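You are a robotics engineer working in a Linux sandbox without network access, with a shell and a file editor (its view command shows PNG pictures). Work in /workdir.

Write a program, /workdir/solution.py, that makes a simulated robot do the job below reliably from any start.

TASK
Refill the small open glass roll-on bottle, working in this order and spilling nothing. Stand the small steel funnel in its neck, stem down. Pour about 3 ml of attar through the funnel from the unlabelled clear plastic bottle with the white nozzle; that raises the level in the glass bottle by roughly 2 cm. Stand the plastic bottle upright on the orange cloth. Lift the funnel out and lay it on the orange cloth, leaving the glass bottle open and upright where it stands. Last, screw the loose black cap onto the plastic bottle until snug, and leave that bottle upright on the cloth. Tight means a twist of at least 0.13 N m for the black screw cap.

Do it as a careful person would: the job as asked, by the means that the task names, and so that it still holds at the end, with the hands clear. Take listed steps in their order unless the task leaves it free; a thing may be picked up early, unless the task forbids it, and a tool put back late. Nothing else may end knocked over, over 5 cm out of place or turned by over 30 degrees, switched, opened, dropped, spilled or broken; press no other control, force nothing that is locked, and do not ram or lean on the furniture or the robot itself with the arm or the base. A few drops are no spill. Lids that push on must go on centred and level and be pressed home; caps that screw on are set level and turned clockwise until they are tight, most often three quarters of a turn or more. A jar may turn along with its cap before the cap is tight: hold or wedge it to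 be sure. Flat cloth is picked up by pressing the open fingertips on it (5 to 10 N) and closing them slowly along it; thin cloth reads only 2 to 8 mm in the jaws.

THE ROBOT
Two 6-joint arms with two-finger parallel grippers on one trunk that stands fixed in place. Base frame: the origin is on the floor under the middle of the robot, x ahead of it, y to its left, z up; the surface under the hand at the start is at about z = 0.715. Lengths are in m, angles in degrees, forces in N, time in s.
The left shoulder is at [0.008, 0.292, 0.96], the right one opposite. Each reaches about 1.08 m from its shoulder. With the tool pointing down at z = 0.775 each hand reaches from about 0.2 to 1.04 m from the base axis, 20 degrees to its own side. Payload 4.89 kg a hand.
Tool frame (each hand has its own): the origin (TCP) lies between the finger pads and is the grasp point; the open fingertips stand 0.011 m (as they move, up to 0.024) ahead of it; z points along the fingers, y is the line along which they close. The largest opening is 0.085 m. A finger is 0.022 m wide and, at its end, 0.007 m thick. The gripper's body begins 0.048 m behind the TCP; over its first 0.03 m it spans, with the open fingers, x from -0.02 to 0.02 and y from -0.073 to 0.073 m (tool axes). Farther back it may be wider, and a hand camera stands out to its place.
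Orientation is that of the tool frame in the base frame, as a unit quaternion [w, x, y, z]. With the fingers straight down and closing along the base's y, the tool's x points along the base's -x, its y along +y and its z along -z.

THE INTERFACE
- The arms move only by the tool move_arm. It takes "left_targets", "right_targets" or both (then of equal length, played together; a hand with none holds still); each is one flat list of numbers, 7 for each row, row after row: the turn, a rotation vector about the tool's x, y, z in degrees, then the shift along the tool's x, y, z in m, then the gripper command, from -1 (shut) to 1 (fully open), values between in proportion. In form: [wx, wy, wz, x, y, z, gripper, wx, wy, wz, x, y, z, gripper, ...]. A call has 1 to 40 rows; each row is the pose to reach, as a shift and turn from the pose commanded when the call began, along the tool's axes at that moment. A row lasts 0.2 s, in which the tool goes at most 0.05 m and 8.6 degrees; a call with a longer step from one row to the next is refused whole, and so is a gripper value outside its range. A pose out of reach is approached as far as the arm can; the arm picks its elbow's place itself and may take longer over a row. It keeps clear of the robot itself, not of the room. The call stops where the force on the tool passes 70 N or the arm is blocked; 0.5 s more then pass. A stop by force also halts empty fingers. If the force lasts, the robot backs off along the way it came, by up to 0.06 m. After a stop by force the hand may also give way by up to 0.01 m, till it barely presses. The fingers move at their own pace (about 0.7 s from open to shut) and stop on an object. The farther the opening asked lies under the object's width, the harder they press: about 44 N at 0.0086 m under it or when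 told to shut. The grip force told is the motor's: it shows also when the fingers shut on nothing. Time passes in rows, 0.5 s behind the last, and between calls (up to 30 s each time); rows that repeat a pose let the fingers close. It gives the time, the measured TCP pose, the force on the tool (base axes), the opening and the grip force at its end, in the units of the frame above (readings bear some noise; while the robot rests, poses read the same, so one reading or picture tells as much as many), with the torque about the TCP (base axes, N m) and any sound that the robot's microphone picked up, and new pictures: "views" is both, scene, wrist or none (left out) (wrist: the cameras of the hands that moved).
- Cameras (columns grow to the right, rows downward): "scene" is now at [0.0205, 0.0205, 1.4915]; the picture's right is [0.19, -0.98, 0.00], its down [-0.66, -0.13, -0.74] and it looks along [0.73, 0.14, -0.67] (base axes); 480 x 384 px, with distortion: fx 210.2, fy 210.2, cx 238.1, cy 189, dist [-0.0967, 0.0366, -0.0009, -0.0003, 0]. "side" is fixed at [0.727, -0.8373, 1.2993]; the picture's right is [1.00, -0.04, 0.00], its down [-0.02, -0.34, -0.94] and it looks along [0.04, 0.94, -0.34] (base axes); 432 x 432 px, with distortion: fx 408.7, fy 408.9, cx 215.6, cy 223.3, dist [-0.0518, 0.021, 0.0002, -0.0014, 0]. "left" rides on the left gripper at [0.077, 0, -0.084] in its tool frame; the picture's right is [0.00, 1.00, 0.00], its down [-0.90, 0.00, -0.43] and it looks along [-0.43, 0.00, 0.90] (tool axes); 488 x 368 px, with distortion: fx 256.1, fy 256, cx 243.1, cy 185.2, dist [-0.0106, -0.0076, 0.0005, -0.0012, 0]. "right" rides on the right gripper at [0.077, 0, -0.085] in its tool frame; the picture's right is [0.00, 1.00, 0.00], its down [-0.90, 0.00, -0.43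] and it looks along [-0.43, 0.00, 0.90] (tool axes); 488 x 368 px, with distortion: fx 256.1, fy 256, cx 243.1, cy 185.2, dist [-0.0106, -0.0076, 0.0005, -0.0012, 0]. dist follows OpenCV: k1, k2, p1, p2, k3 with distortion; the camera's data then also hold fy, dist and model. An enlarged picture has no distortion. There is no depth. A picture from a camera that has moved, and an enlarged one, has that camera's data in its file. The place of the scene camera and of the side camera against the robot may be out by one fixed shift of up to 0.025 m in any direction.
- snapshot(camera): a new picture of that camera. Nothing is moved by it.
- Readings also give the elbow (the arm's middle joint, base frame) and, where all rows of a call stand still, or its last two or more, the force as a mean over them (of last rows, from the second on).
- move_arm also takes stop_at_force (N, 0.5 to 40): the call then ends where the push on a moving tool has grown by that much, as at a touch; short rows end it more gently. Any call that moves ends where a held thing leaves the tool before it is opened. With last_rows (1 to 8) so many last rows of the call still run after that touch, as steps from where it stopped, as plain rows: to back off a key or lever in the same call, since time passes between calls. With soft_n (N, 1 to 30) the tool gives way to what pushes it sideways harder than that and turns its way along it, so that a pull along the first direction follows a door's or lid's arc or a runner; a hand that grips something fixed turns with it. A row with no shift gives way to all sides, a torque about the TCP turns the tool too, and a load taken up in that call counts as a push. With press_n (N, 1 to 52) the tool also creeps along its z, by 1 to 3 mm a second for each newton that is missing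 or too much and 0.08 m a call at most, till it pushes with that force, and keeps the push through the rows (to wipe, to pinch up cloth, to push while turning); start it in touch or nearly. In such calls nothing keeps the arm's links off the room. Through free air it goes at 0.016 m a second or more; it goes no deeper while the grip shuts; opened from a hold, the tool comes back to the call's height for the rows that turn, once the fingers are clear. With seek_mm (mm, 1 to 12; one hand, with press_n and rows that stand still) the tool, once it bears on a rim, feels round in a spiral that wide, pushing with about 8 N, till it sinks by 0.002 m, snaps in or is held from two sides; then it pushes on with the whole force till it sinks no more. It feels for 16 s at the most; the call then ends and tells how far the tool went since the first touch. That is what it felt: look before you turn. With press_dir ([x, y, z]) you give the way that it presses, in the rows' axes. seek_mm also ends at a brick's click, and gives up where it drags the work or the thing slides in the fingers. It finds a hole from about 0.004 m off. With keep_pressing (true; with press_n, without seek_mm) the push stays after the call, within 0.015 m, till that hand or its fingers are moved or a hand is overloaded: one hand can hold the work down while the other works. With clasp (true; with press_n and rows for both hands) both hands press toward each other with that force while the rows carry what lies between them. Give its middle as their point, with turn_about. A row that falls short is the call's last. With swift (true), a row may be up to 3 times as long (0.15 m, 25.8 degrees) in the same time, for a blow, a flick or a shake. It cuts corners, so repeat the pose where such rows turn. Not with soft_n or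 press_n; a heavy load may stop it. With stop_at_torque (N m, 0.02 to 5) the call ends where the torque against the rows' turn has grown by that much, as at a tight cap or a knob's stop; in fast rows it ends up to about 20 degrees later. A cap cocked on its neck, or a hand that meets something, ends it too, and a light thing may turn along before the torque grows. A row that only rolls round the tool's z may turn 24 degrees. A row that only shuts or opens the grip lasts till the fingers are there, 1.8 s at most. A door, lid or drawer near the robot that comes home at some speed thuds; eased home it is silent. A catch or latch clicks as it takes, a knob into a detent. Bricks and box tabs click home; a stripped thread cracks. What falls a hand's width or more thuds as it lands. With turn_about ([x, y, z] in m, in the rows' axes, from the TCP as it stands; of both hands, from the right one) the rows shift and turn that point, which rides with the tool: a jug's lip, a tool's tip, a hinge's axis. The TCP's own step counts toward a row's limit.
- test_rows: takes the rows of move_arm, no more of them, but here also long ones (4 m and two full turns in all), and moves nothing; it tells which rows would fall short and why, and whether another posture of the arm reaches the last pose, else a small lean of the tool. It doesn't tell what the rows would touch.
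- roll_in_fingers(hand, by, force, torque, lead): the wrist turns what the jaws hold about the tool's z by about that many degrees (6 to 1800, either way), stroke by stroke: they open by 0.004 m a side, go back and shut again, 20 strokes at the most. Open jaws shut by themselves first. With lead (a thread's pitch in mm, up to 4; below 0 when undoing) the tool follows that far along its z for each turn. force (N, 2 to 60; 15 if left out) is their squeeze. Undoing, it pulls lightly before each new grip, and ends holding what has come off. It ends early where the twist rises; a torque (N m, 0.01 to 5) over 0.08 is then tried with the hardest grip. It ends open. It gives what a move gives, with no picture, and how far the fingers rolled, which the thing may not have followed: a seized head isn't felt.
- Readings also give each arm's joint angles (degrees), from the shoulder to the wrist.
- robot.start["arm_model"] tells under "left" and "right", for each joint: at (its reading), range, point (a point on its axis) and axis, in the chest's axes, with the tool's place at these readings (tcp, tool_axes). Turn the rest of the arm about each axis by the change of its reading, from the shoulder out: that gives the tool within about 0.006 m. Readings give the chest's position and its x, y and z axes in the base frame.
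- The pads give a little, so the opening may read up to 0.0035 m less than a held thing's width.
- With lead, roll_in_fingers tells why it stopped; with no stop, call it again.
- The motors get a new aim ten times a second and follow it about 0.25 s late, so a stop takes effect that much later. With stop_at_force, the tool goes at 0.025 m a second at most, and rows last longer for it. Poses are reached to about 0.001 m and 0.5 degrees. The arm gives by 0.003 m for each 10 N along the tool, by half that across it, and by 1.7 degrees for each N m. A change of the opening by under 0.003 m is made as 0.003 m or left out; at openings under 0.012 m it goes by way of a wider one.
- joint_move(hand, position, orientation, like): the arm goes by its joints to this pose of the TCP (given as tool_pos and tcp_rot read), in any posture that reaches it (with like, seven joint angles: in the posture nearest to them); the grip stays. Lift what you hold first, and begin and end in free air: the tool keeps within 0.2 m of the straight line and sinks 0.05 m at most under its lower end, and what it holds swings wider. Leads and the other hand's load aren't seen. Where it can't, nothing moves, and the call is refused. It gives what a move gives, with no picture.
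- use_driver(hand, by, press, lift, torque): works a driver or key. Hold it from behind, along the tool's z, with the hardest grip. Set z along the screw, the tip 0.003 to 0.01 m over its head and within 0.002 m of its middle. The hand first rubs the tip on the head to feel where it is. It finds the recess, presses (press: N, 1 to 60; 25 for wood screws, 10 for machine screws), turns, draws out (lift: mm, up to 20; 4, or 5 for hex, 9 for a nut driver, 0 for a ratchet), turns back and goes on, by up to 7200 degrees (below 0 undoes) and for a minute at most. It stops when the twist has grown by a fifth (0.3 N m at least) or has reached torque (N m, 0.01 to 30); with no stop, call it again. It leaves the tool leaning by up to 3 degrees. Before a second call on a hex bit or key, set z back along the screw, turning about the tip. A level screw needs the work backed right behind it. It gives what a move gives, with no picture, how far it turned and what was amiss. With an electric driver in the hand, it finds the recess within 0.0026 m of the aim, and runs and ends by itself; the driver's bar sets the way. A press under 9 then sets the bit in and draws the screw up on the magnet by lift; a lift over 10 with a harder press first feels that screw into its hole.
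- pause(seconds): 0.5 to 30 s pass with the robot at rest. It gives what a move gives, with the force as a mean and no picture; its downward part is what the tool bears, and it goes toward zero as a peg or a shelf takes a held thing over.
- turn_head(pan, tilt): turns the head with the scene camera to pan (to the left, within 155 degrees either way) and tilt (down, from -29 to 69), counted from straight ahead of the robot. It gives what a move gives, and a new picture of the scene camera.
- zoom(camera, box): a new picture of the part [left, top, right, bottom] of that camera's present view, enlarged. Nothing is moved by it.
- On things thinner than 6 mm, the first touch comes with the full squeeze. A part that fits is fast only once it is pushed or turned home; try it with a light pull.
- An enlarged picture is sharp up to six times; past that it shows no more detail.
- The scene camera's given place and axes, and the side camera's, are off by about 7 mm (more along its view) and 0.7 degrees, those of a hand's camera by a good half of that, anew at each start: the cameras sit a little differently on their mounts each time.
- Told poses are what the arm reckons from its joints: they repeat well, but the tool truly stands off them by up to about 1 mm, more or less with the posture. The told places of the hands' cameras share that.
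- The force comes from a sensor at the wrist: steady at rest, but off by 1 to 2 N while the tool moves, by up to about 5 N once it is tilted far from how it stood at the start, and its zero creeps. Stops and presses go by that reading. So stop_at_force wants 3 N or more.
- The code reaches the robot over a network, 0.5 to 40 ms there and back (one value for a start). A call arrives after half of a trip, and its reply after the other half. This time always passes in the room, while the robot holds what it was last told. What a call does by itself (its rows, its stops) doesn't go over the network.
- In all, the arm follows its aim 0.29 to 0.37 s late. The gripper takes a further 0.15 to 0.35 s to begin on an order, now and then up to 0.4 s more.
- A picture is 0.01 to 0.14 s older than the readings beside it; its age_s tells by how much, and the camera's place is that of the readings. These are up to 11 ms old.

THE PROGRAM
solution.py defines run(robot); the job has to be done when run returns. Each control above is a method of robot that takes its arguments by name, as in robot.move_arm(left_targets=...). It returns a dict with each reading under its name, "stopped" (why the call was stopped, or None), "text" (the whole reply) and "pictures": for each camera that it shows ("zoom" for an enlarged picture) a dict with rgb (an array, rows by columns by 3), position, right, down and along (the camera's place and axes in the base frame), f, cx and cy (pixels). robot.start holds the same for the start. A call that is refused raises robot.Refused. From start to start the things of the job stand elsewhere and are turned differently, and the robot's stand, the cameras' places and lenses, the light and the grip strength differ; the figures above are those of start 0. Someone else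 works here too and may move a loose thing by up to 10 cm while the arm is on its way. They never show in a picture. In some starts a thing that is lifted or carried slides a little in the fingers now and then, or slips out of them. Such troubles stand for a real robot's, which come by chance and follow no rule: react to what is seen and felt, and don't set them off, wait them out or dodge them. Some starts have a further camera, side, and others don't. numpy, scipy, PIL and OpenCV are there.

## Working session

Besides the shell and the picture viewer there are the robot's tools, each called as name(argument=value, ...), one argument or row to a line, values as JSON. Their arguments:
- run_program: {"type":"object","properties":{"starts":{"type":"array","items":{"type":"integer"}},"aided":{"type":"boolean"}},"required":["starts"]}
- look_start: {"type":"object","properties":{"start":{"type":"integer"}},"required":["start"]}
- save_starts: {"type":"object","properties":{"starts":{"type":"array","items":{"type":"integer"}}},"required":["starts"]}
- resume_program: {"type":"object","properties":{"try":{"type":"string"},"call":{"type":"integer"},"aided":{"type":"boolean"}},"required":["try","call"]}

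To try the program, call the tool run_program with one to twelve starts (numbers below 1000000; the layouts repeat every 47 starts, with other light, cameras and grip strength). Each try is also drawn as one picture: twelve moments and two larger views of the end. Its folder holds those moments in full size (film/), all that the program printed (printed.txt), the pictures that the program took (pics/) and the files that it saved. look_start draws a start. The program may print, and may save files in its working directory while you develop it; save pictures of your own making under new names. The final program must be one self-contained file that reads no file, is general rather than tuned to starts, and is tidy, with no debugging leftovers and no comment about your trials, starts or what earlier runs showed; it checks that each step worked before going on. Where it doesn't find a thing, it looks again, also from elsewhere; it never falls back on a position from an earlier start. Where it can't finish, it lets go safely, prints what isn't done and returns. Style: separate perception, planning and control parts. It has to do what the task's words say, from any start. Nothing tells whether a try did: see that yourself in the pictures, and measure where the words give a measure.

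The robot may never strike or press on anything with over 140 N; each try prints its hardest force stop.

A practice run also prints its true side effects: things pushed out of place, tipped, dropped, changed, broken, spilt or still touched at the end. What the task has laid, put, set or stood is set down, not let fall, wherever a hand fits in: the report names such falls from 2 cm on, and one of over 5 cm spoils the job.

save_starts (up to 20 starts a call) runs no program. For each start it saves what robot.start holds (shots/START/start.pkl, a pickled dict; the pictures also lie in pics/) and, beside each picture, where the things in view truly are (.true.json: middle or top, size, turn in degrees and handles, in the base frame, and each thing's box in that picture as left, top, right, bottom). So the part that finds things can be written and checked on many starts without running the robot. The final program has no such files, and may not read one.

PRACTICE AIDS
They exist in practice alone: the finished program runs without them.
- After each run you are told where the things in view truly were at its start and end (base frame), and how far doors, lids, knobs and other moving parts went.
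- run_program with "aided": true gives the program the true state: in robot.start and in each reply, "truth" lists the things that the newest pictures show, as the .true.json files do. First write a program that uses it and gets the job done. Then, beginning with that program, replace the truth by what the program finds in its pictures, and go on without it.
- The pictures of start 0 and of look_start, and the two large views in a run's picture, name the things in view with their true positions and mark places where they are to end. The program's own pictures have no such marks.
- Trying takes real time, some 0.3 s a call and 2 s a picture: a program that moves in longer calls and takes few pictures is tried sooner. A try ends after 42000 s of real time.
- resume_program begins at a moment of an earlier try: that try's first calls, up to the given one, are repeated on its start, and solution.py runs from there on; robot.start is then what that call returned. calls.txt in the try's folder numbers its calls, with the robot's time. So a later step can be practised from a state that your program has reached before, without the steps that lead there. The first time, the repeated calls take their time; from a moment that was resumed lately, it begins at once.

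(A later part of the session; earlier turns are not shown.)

run_program(
  starts=[0,1,2,3,4,5],
  aided=true,
)

```text
start 0: the program did not end by itself; ended at 44 s after 30 calls; force stops 0; side effects: none; picture: runs/022_start0/film.png
truly, at the start (base frame, m): small steel funnel middle [0.981, -0.125, 0.865], turned 48.0 degrees; roll-on bottle middle [0.918, -0.121, 0.878], turned -180.0 degrees; cloth-covered stand middle [0.971, -0.037, 0.78], turned -90.0 degrees; plain plastic bottle middle [1.005, 0.009, 0.891], turned -51.0 degrees; orange cloth top [0.975, -0.045, 0.845], turned -90.0 degrees
truly, at the end (base frame, m): small steel funnel middle [0.981, -0.125, 0.865], turned 48.0 degrees; roll-on bottle middle [0.918, -0.121, 0.878], turned -180.0 degrees; cloth-covered stand middle [0.971, -0.037, 0.78], turned -90.0 degrees; plain plastic bottle middle [1.005, 0.009, 0.891], turned -51.0 degrees; orange cloth top [0.975, -0.045, 0.845], turned -90.0 degrees; white nozzle middle [1.005, 0.009, 0.937], turned -51.0 degrees; roller plug middle [0.995, -0.051, 0.851], turned 136.0 degrees; black screw cap middle [0.943, 0.006, 0.858], turned -90.0 degrees; atomiser button middle [0.89, -0.44, 0.813], slid to -0.0 (shut 0.0, open 0.006); tester card middle [0.67, -0.19, 0.715], turned -86.0 degrees; tester card middle [0.68, -0.29, 0.715], turned -95.0 degrees; rose water atomiser middle [0.89, -0.44, 0.758], turned -90.0 degrees; syringe plunger middle [0.734, 0.103, 0.724], slid to -0.0 (shut 0.0, open 0.058)
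truly, parts that move: syringe plunger slides from 0 (shut) to 58 (open) mm: -0 at the start, -0 to -0 on the way, -0 at the end; atomiser button slides from 0 (shut) to 6 (open) mm: -0 at the start, -0 to -0 on the way, -0 at the end

start 1: the program ran to its end; ended at 209 s after 113 calls; force stops 0; side effects: musk bottle is still touched; picture: runs/022_start1/film.png
truly, at the start (base frame, m): small steel funnel middle [0.956, -0.164, 0.865], turned -32.0 degrees; roll-on bottle middle [0.853, -0.08, 0.878], turned -170.0 degrees; cloth-covered stand middle [0.921, 0.013, 0.78], turned -90.0 degrees; plain plastic bottle middle [0.962, 0.055, 0.891], turned 84.0 degrees; orange cloth top [0.925, 0.005, 0.845], turned -90.0 degrees; small glass beaker middle [0.64, -0.38, 0.744], turned -90.0 degrees; atomiser button middle [0.84, -0.39, 0.813], slid to -0.0 (shut 0.0, open 0.006)
truly, at the end (base frame, m): small steel funnel middle [0.853, -0.08, 0.914], turned -24.0 degrees; roll-on bottle middle [0.853, -0.08, 0.878], turned -170.0 degrees; cloth-covered stand middle [0.921, 0.013, 0.78], turned -90.0 degrees; plain plastic bottle middle [0.962, 0.054, 0.99], turned 83.0 degrees; orange cloth top [0.925, 0.005, 0.845], turned -90.0 degrees; white nozzle middle [0.962, 0.054, 1.036], turned 83.0 degrees; black screw cap middle [0.893, 0.056, 0.858], turned -90.0 degrees; roller plug middle [0.945, -0.001, 0.851], turned 136.0 degrees; atomiser button middle [0.84, -0.39, 0.813], slid to -0.0 (shut 0.0, open 0.006); black screw cap middle [0.82, 0.38, 0.808], turned -87.0 degrees; syringe plunger middle [0.684, 0.153, 0.724], slid to -0.0 (shut 0.0, open 0.058); syringe middle [0.686, 0.172, 0.724], turned -96.0 degrees; tester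 card middle [0.62, -0.14, 0.715], turned -86.0 degrees; rose water atomiser middle [0.84, -0.39, 0.758], turned -90.0 degrees; tester card middle [0.63, -0.24, 0.715], turned -95.0 degrees; attar stock bottle middle [0.82, 0.38, 0.761], turned -87.0 degrees
truly, parts that move: atomiser button slides from 0 (shut) to 6 (open) mm: -0 at the start, -0 to -0 on the way, -0 at the end; syringe plunger slides from 0 (shut) to 58 (open) mm: -0 at the start, -0 to -0 on the way, -0 at the end; oil pump slides from 0 (shut) to 13 (open) mm: -0 at the start, -0 to -0 on the way, -0 at the end
Trouble: the plastic bottle cannot be tipped over the funnel.
Trouble: the plastic bottle cannot be tipped over the funnel.
Trouble: the plastic bottle cannot be tipped over the funnel.
Trouble: the plastic bottle cannot be tipped over the funnel.
113 | calls | 65 | pics | 207s | cpu 76

start 2: the program ran to its end; ended at 274 s after 125 calls; force stops 0; side effects: vial was pushed out of place; musk bottle is still touched; picture: runs/022_start2/film.png
truly, at the start (base frame, m): small steel funnel middle [1.028, -0.051, 0.865], turned 47.0 degrees; roll-on bottle middle [0.852, 0.024, 0.878], turned 179.0 degrees; cloth-covered stand middle [0.921, -0.037, 0.78], turned -90.0 degrees; plain plastic bottle middle [0.869, 0.087, 0.891], turned -7.0 degrees; orange cloth top [0.925, -0.045, 0.845], turned -90.0 degrees; white nozzle middle [0.869, 0.087, 0.937], turned -7.0 degrees
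truly, at the end (base frame, m): small steel funnel middle [0.856, -0.051, 0.86], turned 46.0 degrees; roll-on bottle middle [0.849, -0.014, 0.856], turned -170.0 degrees; cloth-covered stand middle [0.921, -0.037, 0.78], turned -90.0 degrees; plain plastic bottle middle [0.84, -0.049, 0.932], turned 43.0 degrees; orange cloth top [0.925, -0.045, 0.845], turned -90.0 degrees; white nozzle middle [0.839, -0.049, 0.978], turned 43.0 degrees; black screw cap middle [0.893, 0.006, 0.858], turned -90.0 degrees; roller plug middle [0.945, -0.051, 0.851], turned 136.0 degrees; syringe plunger middle [0.684, 0.103, 0.724], slid to -0.0 (shut 0.0, open 0.058); syringe middle [0.686, 0.122, 0.724], turned -96.0 degrees; tester card middle [0.62, -0.19, 0.715], turned -86.0 degrees; felt pen middle [0.614, 0.111, 0.719], turned 8.0 degrees; atomiser button middle [0.84, -0.44, 0.813], slid to -0.0 (shut 0.0, open 0.006); tester card middle [0.63, -0.29, 0.715], turned -95.0 degrees; rose water atomiser middle [0.84, -0.44, 0.758], turned -90.0 degrees; black screw cap middle [0.82, 0.33, 0.808], turned -87.0 degrees
truly, parts that move: syringe plunger slides from 0 (shut) to 58 (open) mm: -0 at the start, -0 to -0 on the way, -0 at the end; atomiser button slides from 0 (shut) to 6 (open) mm: -0 at the start, -0 to -0 on the way, -0 at the end; oil pump slides from 0 (shut) to 13 (open) mm: -0 at the start, -0 to -0 on the way, -0 at the end
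Trouble: the funnel's stem met the glass bottle's rim.
Trouble: the right hand has no clear route.
Trouble: the glass bottle is not where it was.
Trouble: the glass bottle is not where it was.
125 | calls | 66 | pics | 273s | cpu 81

start 3: the program ran to its end; ended at 510 s after 266 calls; force stops 0; side effects: none; picture: runs/022_start3/film.png
truly, at the start (base frame, m): small steel funnel middle [0.848, -0.087, 0.865], turned -16.0 degrees; roll-on bottle middle [0.901, -0.127, 0.878], turned 39.0 degrees; cloth-covered stand middle [0.921, -0.037, 0.78], turned -90.0 degrees; plain plastic bottle middle [0.969, 0.043, 0.891], turned -104.0 degrees; orange cloth top [0.925, -0.045, 0.845], turned -90.0 degrees
truly, at the end (base frame, m): small steel funnel middle [0.955, 0.062, 0.857], turned -180.0 degrees; roll-on bottle middle [0.901, -0.127, 0.878], turned 39.0 degrees; cloth-covered stand middle [0.921, -0.037, 0.78], turned -90.0 degrees; plain plastic bottle middle [0.844, -0.057, 0.891], turned -119.0 degrees; orange cloth top [0.925, -0.045, 0.845], turned -90.0 degrees; black screw cap middle [0.82, 0.33, 0.808], turned -87.0 degrees; black screw cap middle [0.85, 0.42, 0.808], turned -88.0 degrees; black screw cap middle [0.82, 0.51, 0.808], turned -90.0 degrees; attar stock bottle middle [0.82, 0.33, 0.761], turned -87.0 degrees; gold cap middle [0.65, 0.352, 0.73], turned -90.0 degrees; gold cap middle [0.64, 0.381, 0.73], turned -90.0 degrees; gold cap middle [0.625, 0.36, 0.73], turned -90.0 degrees; gold cap middle [0.61, 0.381, 0.73], turned -90.0 degrees; gold cap middle [0.6, 0.352, 0.73], turned -90.0 degrees; attar stock bottle middle [0.85, 0.42, 0.761], turned -88.0 degrees; steel cap dish middle [0.625, 0.36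, 0.723], turned -90.0 degrees
truly, parts that move: syringe plunger slides from 0 (shut) to 58 (open) mm: -0 at the start, -0 to -0 on the way, -0 at the end; atomiser button slides from 0 (shut) to 6 (open) mm: -0 at the start, -0 to -0 on the way, -0 at the end; oil pump slides from 0 (shut) to 13 (open) mm: -0 at the start, -0 to -0 on the way, -0 at the end
266 | calls | 80 | pics | 510s | cpu 82

start 4: the program ran to its end; ended at 476 s after 212 calls; force stops 0; side effects: funnel is still touched; picture: runs/022_start4/film.png
truly, at the start (base frame, m): small steel funnel middle [0.993, -0.01, 0.865], turned 11.0 degrees; roll-on bottle middle [0.842, -0.031, 0.878], turned 57.0 degrees; cloth-covered stand middle [0.921, 0.013, 0.78], turned -90.0 degrees; plain plastic bottle middle [0.884, 0.143, 0.891], turned 49.0 degrees; orange cloth top [0.925, 0.005, 0.845], turned -90.0 degrees; white nozzle middle [0.884, 0.143, 0.937], turned 49.0 degrees; felt pen middle [0.614, 0.161, 0.719], turned 8.0 degrees; roller plug middle [0.605, 0.3, 0.725], turned 107.0 degrees
truly, at the end (base frame, m): small steel funnel middle [0.946, -0.065, 0.872], turned -133.0 degrees; roll-on bottle middle [0.842, -0.031, 0.878], turned 58.0 degrees; cloth-covered stand middle [0.921, 0.013, 0.78], turned -90.0 degrees; plain plastic bottle middle [0.855, 0.125, 0.891], turned 49.0 degrees; orange cloth top [0.925, 0.005, 0.845], turned -90.0 degrees; roller plug middle [0.945, -0.001, 0.851], turned 136.0 degrees; black screw cap middle [0.893, 0.057, 0.858], turned -90.0 degrees; white nozzle middle [0.855, 0.125, 0.937], turned 49.0 degrees; atomiser button middle [0.84, -0.39, 0.813], slid to -0.0 (shut 0.0, open 0.006); steel tumbler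 middle [0.99, -0.39, 0.75], turned -90.0 degrees; glass stirring rod middle [0.99, -0.405, 0.775], turned -90.0 degrees; rose water atomiser middle [0.84, -0.39, 0.758], turned -90.0 degrees; tester card middle [0.62, -0.14, 0.715], turned -86.0 degrees; syringe plunger middle [0.684, 0.154, 0.724], slid to -0.0 (shut 0.0, open 0.058); syringe middle [0.685, 0.172, 0.724], turned -96.0 degrees; tester card middle [0.63, -0.24, 0.715], turned -95.0 degrees
truly, parts that move: syringe plunger slides from 0 (shut) to 58 (open) mm: -0 at the start, -0 to -0 on the way, -0 at the end; atomiser button slides from 0 (shut) to 6 (open) mm: -0 at the start, -0 to -0 on the way, -0 at the end
Trouble: the funnel's stem met the glass bottle's rim.
Trouble: the plastic bottle is not where it was.
Trouble: the funnel did not touch down.
Trouble: the funnel did not touch down.
212 | calls | 100 | pics | 476s | cpu 113

start 5: the program ran to its end; ended at 399 s after 206 calls; force stops 0; side effects: funnel is still touched; picture: runs/022_start5/film.png
truly, at the start (base frame, m): small steel funnel middle [0.969, 0.105, 0.865], turned 93.0 degrees; roll-on bottle middle [0.838, 0.032, 0.878], turned -99.0 degrees; cloth-covered stand middle [0.921, 0.063, 0.78], turned -90.0 degrees; plain plastic bottle middle [0.912, 0.198, 0.891], turned 100.0 degrees; orange cloth top [0.925, 0.055, 0.845], turned -90.0 degrees
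truly, at the end (base frame, m): small steel funnel middle [0.931, -0.014, 0.878], turned -83.0 degrees; roll-on bottle middle [0.838, 0.032, 0.878], turned -99.0 degrees; cloth-covered stand middle [0.921, 0.063, 0.78], turned -90.0 degrees; plain plastic bottle middle [0.858, 0.167, 0.891], turned 89.0 degrees; orange cloth top [0.925, 0.055, 0.845], turned -90.0 degrees; roller plug middle [0.945, 0.049, 0.851], turned 136.0 degrees; black screw cap middle [0.893, 0.106, 0.858], turned -90.0 degrees; white nozzle middle [0.858, 0.167, 0.937], turned 89.0 degrees; atomiser button middle [0.84, -0.34, 0.813], slid to -0.0 (shut 0.0, open 0.006); tester card middle [0.62, -0.09, 0.715], turned -86.0 degrees; rose water atomiser middle [0.84, -0.34, 0.758], turned -90.0 degrees; steel tumbler middle [0.99, -0.34, 0.75], turned -90.0 degrees; glass stirring rod middle [0.99, -0.355, 0.775], turned -90.0 degrees; syringe plunger middle [0.684, 0.203, 0.724], slid to -0.0 (shut 0.0, open 0.058); tester card middle [0.63, -0.19, 0.715], turned -95.0 degrees; syringe middle [0.686, 0.222, 0.724], turned -96.0 degrees
truly, parts that move: syringe plunger slides from 0 (shut) to 58 (open) mm: -0 at the start, -0 to -0 on the way, -0 at the end; atomiser button slides from 0 (shut) to 6 (open) mm: -0 at the start, -0 to -0 on the way, -0 at the end; oil pump slides from 0 (shut) to 13 (open) mm: -0 at the start, -0 to -0 on the way, -0 at the end
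Trouble: the funnel did not touch down.
Trouble: the funnel did not touch down.
Trouble: the funnel did not touch down.
Trouble: the funnel did not touch down.
206 | calls | 99 | pics | 399s | cpu 101
```

```bash
cd /workdir; mkdir -p bak; cp -r src bak/022; ls runs/022_start0; cat runs/022_start0/printed.txt | tail -5; for s in 2 4; do echo == $s; grep -v 'level\| find' runs/022_start$s/log.txt | cut -c1-130 | sed -n '2,34p'; done
```

```text
calls.txt
film
film.png
pics
printed.txt
solution.py
== 2
30 43s cal (787.4,-235.3,846.0) (1039.3,167.6,846.0) 1150 (2.8,-2.8,3.0)[ 0.19  0.16 -0.17] (-1.2,0.2,5.2)[ 0.05  0.54 -0.1 ]
30 43s  rest cap lll 0.70 err(-1.3,1.4,1.0) t0.2/0
30 43s  rest plastic bottle lll 0.44 err(-0.8,1.3,1.6) t0.2/0
30 43s  rest glass bottle lll 0.40 err(-1.0,1.0,1.4) t0.5/0
30 43s  rest funnel lll 0.61 err(-0.4,0.5,1.0) t0.5/0
30 43s litter 11 (890.4,-56.3,852.0)(950.4,115.7,860.0)
30 43s STEP seat_funnel cpu 64
30 43s grasp funnel r az15 p45 r0 m31
33 50s  rest funnel r 0.53 err(-4.3,-0.0,2.4) t0.1/0
35 52s  rest funnel r 0.39 err(-4.8,0.1,2.5) t0.0/0
37 54s  rest funnel r 0.34 err(-3.8,0.3,1.7) t0.3/0
39 59s  closed 0.04 18.5 [ 0.5 -0.1 -1.3]
41 61s  held funnel r 0.39 err(3.8,2.6,-0.7) t6.1/2 chg (-2.6,0.6,6.2) 6.3
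42 66s lookout l az-90 p57 r0 m-13
45 73s  rest glass bottle lr 0.23 err(0.4,1.6,-1.0) t0.9/0
45 73s  held funnel lr 0.36 err(1.8,2.1,0.4) t0.4/5 chg (0.9,-0.2,-2.3) 0.9
48 76s  rest glass bottle lr 0.21 err(0.4,1.7,-0.9) t1.0/0
48 76s  held funnel lr 0.39 err(1.6,1.3,2.1) t5.8/4 chg (-2.7,-0.2,0.2) 6.5
51 78s  rest glass bottle lr 0.20 err(0.5,1.8,-1.2) t1.2/0
51 78s  held funnel lr 0.43 err(0.9,1.5,1.4) t1.7/3 chg (0.2,0.4,0.1) 0.6
53 83s stopped stopped in row 6 (right hand): the force on the tool changed by as muc
53 83s  feel True (841.4,22.0,959.6) [ 0.5  0.3 -0.7]
53 83s TROUBLE the funnel's stem met the glass bottle's rim
60 98s  rest cap lll 0.00 err(-1.3,1.4,1.0) t0.2/0
60 98s  rest plastic bottle lll 0.36 err(-0.1,1.0,1.6) t0.3/0
60 98s  rest glass bottle lll 0.00 err(0.5,1.8,-1.2) t1.2/0
60 98s  rest cap lll 0.44 err(-32.6,78.5,83.8) t26.3/0
60 98s  rest plastic bottle lll 0.24 err(-0.1,0.9,1.6) t0.1/0
60 98s  rest glass bottle lll 0.22 err(-67.9,121.8,1.2) t3.5/0
60 98s  rest cap lll 0.45 err(-31.8,78.7,83.4) t27.8/0
60 98s litter 237 (842.4,-48.3,852.0)(970.4,107.7,860.0)
60 98s STEP seat_funnel cpu 69
61 109s TROUBLE the right hand has no clear route
== 4
30 44s cal (797.8,-173.4,845.5) (1033.0,212.9,845.5) 1066 (-0.7,2.2,5.7)[-0.49  0.31 -0.14] (1.2,-1.7,-5.4)[ 0.18 -0.31 -0.38]
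30 44s  rest cap lll 0.67 err(-1.5,0.2,0.4) t0.1/0
30 44s  rest plastic bottle lll 0.49 err(-1.2,0.9,1.1) t0.2/0
30 44s  rest glass bottle lll 0.44 err(-1.1,0.6,0.7) t0.3/0
30 44s  rest funnel lll 0.59 err(-0.8,0.4,0.2) t1.2/0
30 44s litter 8 (940.8,-6.4,851.5)(948.8,5.6,859.5)
30 44s STEP seat_funnel cpu 63
31 50s grasp funnel l az-14 p46 r0 m32
34 61s  rest funnel l 0.54 err(-3.3,1.5,1.5) t0.1/0
36 63s  rest funnel l 0.39 err(-3.8,1.7,1.1) t0.1/0
38 66s  rest funnel l 0.35 err(-4.1,1.4,0.7) t0.1/0
40 70s  closed 0.0409 19.6 [-2.3  1.8  0.9]
42 72s  held funnel l 0.38 err(-2.4,1.1,0.3) t0.2/0 chg (-1.1,0.3,1.3) 0.2
43 76s lookout r az94 p74 r180 m-16
47 89s  rest glass bottle lr 0.33 err(-1.3,0.5,-1.0) t0.5/0
47 89s  held funnel lr 0.39 err(-0.7,-0.3,-1.0) t1.2/1 chg (-0.3,-0.6,2.0) 1.4
50 92s  rest glass bottle lr 0.30 err(-1.6,1.1,-1.6) t1.0/0
50 92s  held funnel lr 0.39 err(-1.5,0.8,-1.0) t0.4/0 chg (0.4,0.8,-0.1) 0.1
52 97s stopped stopped in row 9 (left hand): the force on the tool changed by as much
52 97s  feel True (830.3,-27.2,958.7) [-1.6  2.   1.3]
52 97s TROUBLE the funnel's stem met the glass bottle's rim
65 126s  rest cap rrr 0.00 err(-1.5,0.2,0.4) t0.1/0
65 126s  rest plastic bottle rrr 0.00 err(-1.2,0.9,1.1) t0.2/0
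65 126s  rest glass bottle rrr 0.47 err(-0.4,2.1,-1.0) t0.2/0
65 126s  rest cap rrr 0.10 err(-82.9,-80.4,84.8) t3.7/0
65 126s  rest glass bottle rrr 0.47 err(-1.1,2.1,-0.2) t1.5/0
65 126s  rest plastic bottle rrr 0.23 err(-71.9,-161.3,1.6) t2.8/0
65 126s  rest cap rrr 0.35 err(-38.2,-61.6,-0.5) t87.2/0
65 126s litter 32 (860.8,-106.4,851.5)(968.8,133.6,859.5)
65 126s STEP seat_funnel cpu 81
66 146s lookout r az94 p74 r180 m-16
70 159s  rest glass bottle lr 0.30 err(-1.0,-1.2,-0.6) t0.8/0
70 159s  held funnel lr 0.38 err(-1.3,1.0,-0.4) t2.3/2 chg (-0.6,-0.3,-0.6) 1.1
```

```bash
cd /workdir && wc -l src/*.py && cat build.sh && ls
```

```text
  145 src/a_geometry.py
  187 src/b1_views.py
  289 src/b2_shapes.py
  166 src/c1_kinematics.py
  256 src/c2_planner.py
  118 src/d_control.py
  253 src/e_bench.py
  210 src/f_job.py
 1624 total
#!/bin/bash
# ./build.sh = dev build (logging wrapper); ./build.sh final = the real thing; ./build.sh resume RUN CALL [script.py]
cd /workdir; cat src/*.py > solution.py; [ "$1" = final ] || cat parts/devwrap.py >> solution.py
if [ "$1" = resume ]; then
python - "$2" "$3" >> solution.py <<'P'
import pickle,sys,base64
S=pickle.load(open(f'runs/{sys.argv[1]}/states.pkl','rb'))[int(sys.argv[2])]
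print('import base64\nRESUME = pickle.loads(base64.b64decode(%r))'%base64.b64encode(pickle.dumps(S)))
P
[ -n "$4" ] && cat "$4" >> solution.py
fi
python -c "import solution" && wc -l solution.py
bak
build.sh
cal.pkl
collect.py
e1.py
e2.py
e3.py
e4.py
e5.py
e6.py
e7.py
e8.py
e9.py
fits.py
full.py
mont.py
off.py
parts
pics
rect.py
replay.py
runs
sheet.py
shots
show.py
solution.py
src
start0
summ.py
t.py
t1.py
t10.py
t2.py
t3.py
t4.py
t5.py
t6.py
t7.py
t8.py
t9.py
v
x1.py
```

```bash
cd /workdir && cat src/a_geometry.py src/b1_views.py
```

```text
"""Refill a roll-on bottle through a funnel, then cap the bottle that was poured from.

The parts are: geometry, perception (pictures to poses), planning (poses to safe paths),
control (paths to robot calls) and the job, which runs and checks the steps in their order.
"""
import functools
import itertools
import math
from collections import namedtuple

import cv2
import numpy as np
from scipy.optimize import least_squares
from scipy.spatial.distance import cdist
from scipy.spatial.transform import Rotation

# ======================================================================================
# Geometry
# ======================================================================================

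HANDS = ("left", "right")
UP = np.array([0.0, 0.0, 1.0])


class Trouble(Exception):
    """A step cannot go on as planned."""


def other(hand):
    return HANDS[hand == "left"]


def side_of(hand):
    return 1.0 if hand == "left" else -1.0


def norm(v):
    return math.sqrt(float(np.dot(v, v)))


def unit(v):
    return np.asarray(v, float) / norm(v)


def cross(a, b):
    return np.array([a[1] * b[2] - a[2] * b[1], a[2] * b[0] - a[0] * b[2], a[0] * b[1] - a[1] * b[0]])


def flat(v):
    return np.array([v[0], v[1], 0.0])


def spin(vector):
    """Rotation matrix of a rotation vector in radians."""
    return cv2.Rodrigues(np.array(vector, float))[0]


def turn(axis, degrees):
    return spin(unit(axis) * math.radians(degrees))


def angle_between(a, b):
    return math.degrees(math.atan2(norm(cross(a, b)), float(np.dot(a, b))))


def swing(a, b):
    """The shortest rotation that takes direction a to direction b."""
    axis = cross(a, b)
    return turn(axis if norm(axis) > 1e-9 else across(a)[0], angle_between(a, b))


def across(axis):
    """Two unit vectors at right angles to the axis and to each other."""
    u = unit(cross(axis, (1.0, 0.0, 0.0) if abs(axis[0]) < 0.8 else (0.0, 1.0, 0.0)))
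    return u, cross(unit(axis), u)


def heading(azimuth, elevation=0.0):
    a, e = math.radians(azimuth), math.radians(elevation)
    return np.array([math.cos(a) * math.cos(e), math.sin(a) * math.cos(e), math.sin(e)])


def azimuth_of(v):
    return math.degrees(math.atan2(v[1], v[0]))


def wrap(degrees):
    return (degrees + 180.0) % 360.0 - 180.0


class Pose:
    """A place p and a rotation matrix R. For a thing, p is its foot and z runs along its axis."""

    def __init__(self, p, R=np.eye(3)):
        self.p, self.R = np.array(p, float), np.array(R, float)

    def __mul__(self, inner):
        return Pose(self.at(inner.p), self.R @ inner.R)

    @property
    def z(self):
        return self.R[:, 2]

    @property
    def tilt(self):
        return angle_between(self.z, UP)

    def inv(self):
        return Pose(-self.R.T @ self.p, self.R.T)

    def at(self, points):
        return np.asarray(points, float) @ self.R.T + self.p

    def local(self, points):
        return (np.asarray(points, float) - self.p) @ self.R

    def along(self, length):
        return self.p + length * self.z

    def shifted(self, v):
        return Pose(self.p + v, self.R)

    def raised(self, height):
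        return self.shifted(height * UP)

    def turned(self, R, about):
        return Pose(about + R @ (self.p - about), R @ self.R)

    def rotvec(self):
        return Rotation.from_matrix(self.R).as_rotvec()

    def angle_to(self, goal):
        return math.degrees(math.acos(min(1.0, max(-1.0, (np.sum(self.R * goal.R) - 1) / 2))))

    def line_to(self, goal, step=0.02, degrees=6.0):
        """Evenly spaced poses from here (left out) to the goal."""
        count = max(1, math.ceil(max(norm(goal.p - self.p) / step, self.angle_to(goal) / degrees)))
        w = (self.inv() * goal).rotvec()
        return [Pose(self.p + t * (goal.p - self.p), self.R @ spin(t * w)) for t in np.arange(1, count + 1) / count]


def tool_axes(azimuth, pitch, roll=0.0):
    """Fingers swung up from straight down by pitch; roll 0 has the camera underneath, 180 on top."""
    return turn(UP, azimuth) @ turn((0, 1, 0), -pitch) @ np.diag([-1.0, 1.0, -1.0]) @ turn(UP, roll)



# ======================================================================================
# Perception: pictures, the cloth and the hand cameras' true places
# ======================================================================================

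TABLE = 0.715


def told_camera(picture):
    axes = np.column_stack([picture["right"], picture["down"], picture["along"]])
    return Pose(picture["position"], Rotation.from_matrix(axes).as_matrix())


def blur(image, sigma):
    return cv2.GaussianBlur(image, (0, 0), sigma)


def sample(image, pixels):
    pixels = np.ascontiguousarray(pixels, np.float32)
    return cv2.remap(image, pixels if pixels.ndim == 3 else pixels[None], None, cv2.INTER_LINEAR)


def gradients(image, sigma):
    smooth = blur(image, sigma)
    return cv2.Sobel(smooth, -1, 1, 0, scale=1 / 8), cv2.Sobel(smooth, -1, 0, 1, scale=1 / 8)


class View:
    """An undistorted picture, its camera, and the hands (pose and opening) that may hide things in it."""

    def __init__(self, picture, name, fix=Pose(np.zeros(3)), hands=()):
        self.rgb = picture["rgb"].astype(np.float32)
        self.K = np.array([[picture["f"], 0, picture["cx"]], [0, picture["f"], picture["cy"]], [0, 0, 1.0]])
        self.size = np.array(self.rgb.shape[1::-1])
        self.name, self.hands = name, hands
        self.told = told_camera(picture)
        self.camera = self.told * fix
        self.fields = {}
        red, green, blue = cv2.split(blur(self.rgb, 1.5))
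        self.orange = (red > 1.5 * green + 8) & (red > 1.6 * blue + 8)

    def project(self, points):
        v = self.camera.local(points) @ self.K.T
        return v[..., :2] / np.maximum(v[..., 2:], 1e-3)

    def rays(self, pixels):
        """Directions in the camera's own axes."""
        return np.column_stack([pixels, np.ones(len(pixels))]) @ np.linalg.inv(self.K).T

    def shows(self, points, margin=0.0):
        pixels = self.project(points)
        return np.all((pixels > margin) & (pixels < self.size - 1 - margin), -1)

    def pixel_size(self, point):
        return norm(point - self.camera.p) / self.K[0, 0]

    def cloth(self):
        """The orange of the cloth with its dark pattern filled in."""
        reach = int(0.02 * self.K[0, 0]) | 1
        return cv2.morphologyEx(self.orange.astype(np.uint8), cv2.MORPH_CLOSE, np.ones((reach, reach), np.uint8))

    def pattern(self):
        """The cloth's pattern at even contrast, with the cloth's mask as a second layer."""
        if "pattern" not in self.fields:
            red, mask = self.rgb[..., 0], self.cloth().astype(np.float32)
            detail = blur(red, 0.8) - blur(red * mask, 10) / (blur(mask, 10) + 1e-3)
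            self.fields["pattern"] = np.dstack([mask * detail / np.sqrt(blur(mask * detail ** 2, 10) + 25), mask])
        return self.fields["pattern"]


def hit_plane(camera, rays, height):
    rays = rays @ camera.R.T
    return camera.p + rays * ((height - camera.p[2]) / rays[:, 2:])


def plane_grid(middle, half, spacing):
    x, y = np.meshgrid(*(np.arange(-h, h, spacing) for h in half), indexing="ij")
    return middle + np.dstack([x, y, 0 * x])


def overhead(views, grid):
    """Pictures from one standpoint, laid flat on the grid: the pattern and the cloth's mask."""
    layers = sum(sample(view.pattern(), view.project(grid)) for view in views)
    return layers[..., 0] / np.maximum(layers[..., 1], 1), np.minimum(layers[..., 1], 1)


def spot_cloth(view):
    """A first guess at the middle of the cloth's top, which lies above its hanging front in the picture."""
    count, labels, stats, _ = cv2.connectedComponentsWithStats(view.cloth())
    if count < 2:
        return None
    rows, columns = np.nonzero(labels == 1 + np.argmax(stats[1:, cv2.CC_STAT_AREA]))
    place = hit_plane(view.camera, view.rays([[np.median(columns), np.quantile(rows, 0.25)]]), TABLE + 0.12)[0]
    return place if len(rows) * view.pixel_size(place) ** 2 > 0.02 and place[0] > 0 else None


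def match_spots(first, second, grid):
    """Pairs of places on the grid, however far apart, whose surroundings look alike in two overhead pictures."""
    finder = cv2.SIFT_create(1500)
    (spots_a, looks_a), (spots_b, looks_b) = (
        finder.detectAndCompute(np.clip(128 + 50 * pattern, 0, 255).astype(np.uint8), (mask > 0.9).astype(np.uint8))
        for pattern, mask in (first, second))
    if min(len(spots_a), len(spots_b)) < 2:
        return np.zeros((0, 2, 3))
    pixels = [(spots_a[m.queryIdx].pt, spots_b[m.trainIdx].pt)
              for m, n in cv2.BFMatcher().knnMatch(looks_a, looks_b, 2) if m.distance < 0.7 * n.distance]
    pixels = np.reshape(pixels, (-1, 2, 2))
    return grid[0, 0] + np.dstack([pixels[..., 1], pixels[..., 0], 0 * pixels[..., 0]]) * (grid[1, 1] - grid[0, 0])


def match_patches(first, second, grid):
    """Pairs of nearby places on the grid where two overhead pictures show exactly the same bit of cloth."""
    (a, mask_a), (b, mask_b) = first, second
    half, reach, pairs = 16, 5, []
    edge = half + reach
    both = cv2.blur(mask_a * mask_b, (2 * half, 2 * half)) > 0.95
    for i, j in itertools.product(range(edge, a.shape[0] - edge, 24), range(edge, a.shape[1] - edge, 24)):
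        if not both[i, j]:
            continue
        fit = cv2.matchTemplate(b[i - edge:i + edge + 1, j - edge:j + edge + 1],
                                a[i - half:i + half + 1, j - half:j + half + 1], cv2.TM_CCOEFF_NORMED)
        u, v = np.unravel_index(fit.argmax(), fit.shape)
        if fit[u, v] > 0.75 and 0 < min(u, v) and max(u, v) < 2 * reach:
            shift = [k - reach + (p - q) / (2 * (p + q - 2 * fit[u, v]) - 1e-9)
                     for k, p, q in ((u, fit[u - 1, v], fit[u + 1, v]), (v, fit[u, v - 1], fit[u, v + 1]))]
            pairs.append([grid[i, j], grid[i, j] + np.append(shift, 0) * (grid[1, 1] - grid[0, 0])])
    return np.reshape(pairs, (-1, 2, 3))


def small_pose(x, shift, angle):
    return Pose(shift * x[:3], spin(angle * x[3:6]))


def calibrate(standpoints, guess):
    """Make all standpoints agree on the cloth's pattern.

    The unknowns are the cloth's height, each hand camera's seat and the arm's small error at each standpoint.
    Corrects the views, and gives the cameras' corrections and points all over the cloth's flat top.
    """
    def fixes(x):
        return {hand: small_pose(v, 0.004, 0.007) for hand, v in zip(HANDS, x[1:13].reshape(2, 6))}

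    def cameras(x):
        fix = fixes(x)
        return [views[0].told * fix[views[0].name] * small_pose(v, 0.0005, 0.001)
                for views, v in zip(standpoints, x[13:].reshape(-1, 6))]

    def places(x):
        """Where both rays of each match meet the cloth, and how far that is from their cameras."""
        poses = cameras(x)
        origins = np.array([pose.p for pose in poses])[seen_from]
        ways = np.einsum("nkij,nkj->nki", np.array([pose.R for pose in poses])[seen_from], rays)
        lengths = (guess[2] + 0.05 * x[0] - origins[..., 2:]) / ways[..., 2:]
        return origins + lengths * ways, lengths.mean(1)

    def gaps(x):
        points, lengths = places(x)
        return (points[:, 0, :2] - points[:, 1, :2]) / lengths

    def misfit(x, scale):
        r = gaps(x) / scale
        return np.append(r / np.sqrt(1 + (r ** 2).sum(1, keepdims=True)), 0.5 * x)

    x = np.zeros(13 + 6 * len(standpoints))
    for matcher, spacing, scales in ((match_spots, 0.001, (0.025, 0.008, 0.002)), (match_patches, 0.0007, (0.0008,))):
        grid = plane_grid(guess + 0.05 * x[0] * UP, (0.2, 0.28), spacing)
        flats, poses = [overhead(views, grid) for views in standpoints], cameras(x)
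        seen_from, rays = [], []
        for both in itertools.combinations(range(len(standpoints)), 2):
            pairs = matcher(flats[both[0]], flats[both[1]], grid)
            for pair in pairs[::1 + len(pairs) // 100]:
                seen_from.append(both)
                rays.append([unit(poses[k].local(point)) for k, point in zip(both, pair)])
        if len(rays) < 60:
            raise Trouble("the cloth's pattern could not be matched between the pictures")
        seen_from, rays = np.array(seen_from), np.array(rays)
        if matcher is match_spots:
            x = max((np.append(level, x[1:]) for level in np.arange(-2.0, 2.1, 0.1)),
                    key=lambda x: np.exp(-(gaps(x) ** 2).sum(1) / 0.04 ** 2).sum())
        for scale in scales:
            x = least_squares(misfit, x, args=(scale,), max_nfev=12).x
        for views, camera in zip(standpoints, cameras(x)):
            for view in views:
                view.camera = camera
    agreed = np.linalg.norm(gaps(x), axis=1) < 0.002
    return fixes(x), places(x)[0][agreed, 0]
```

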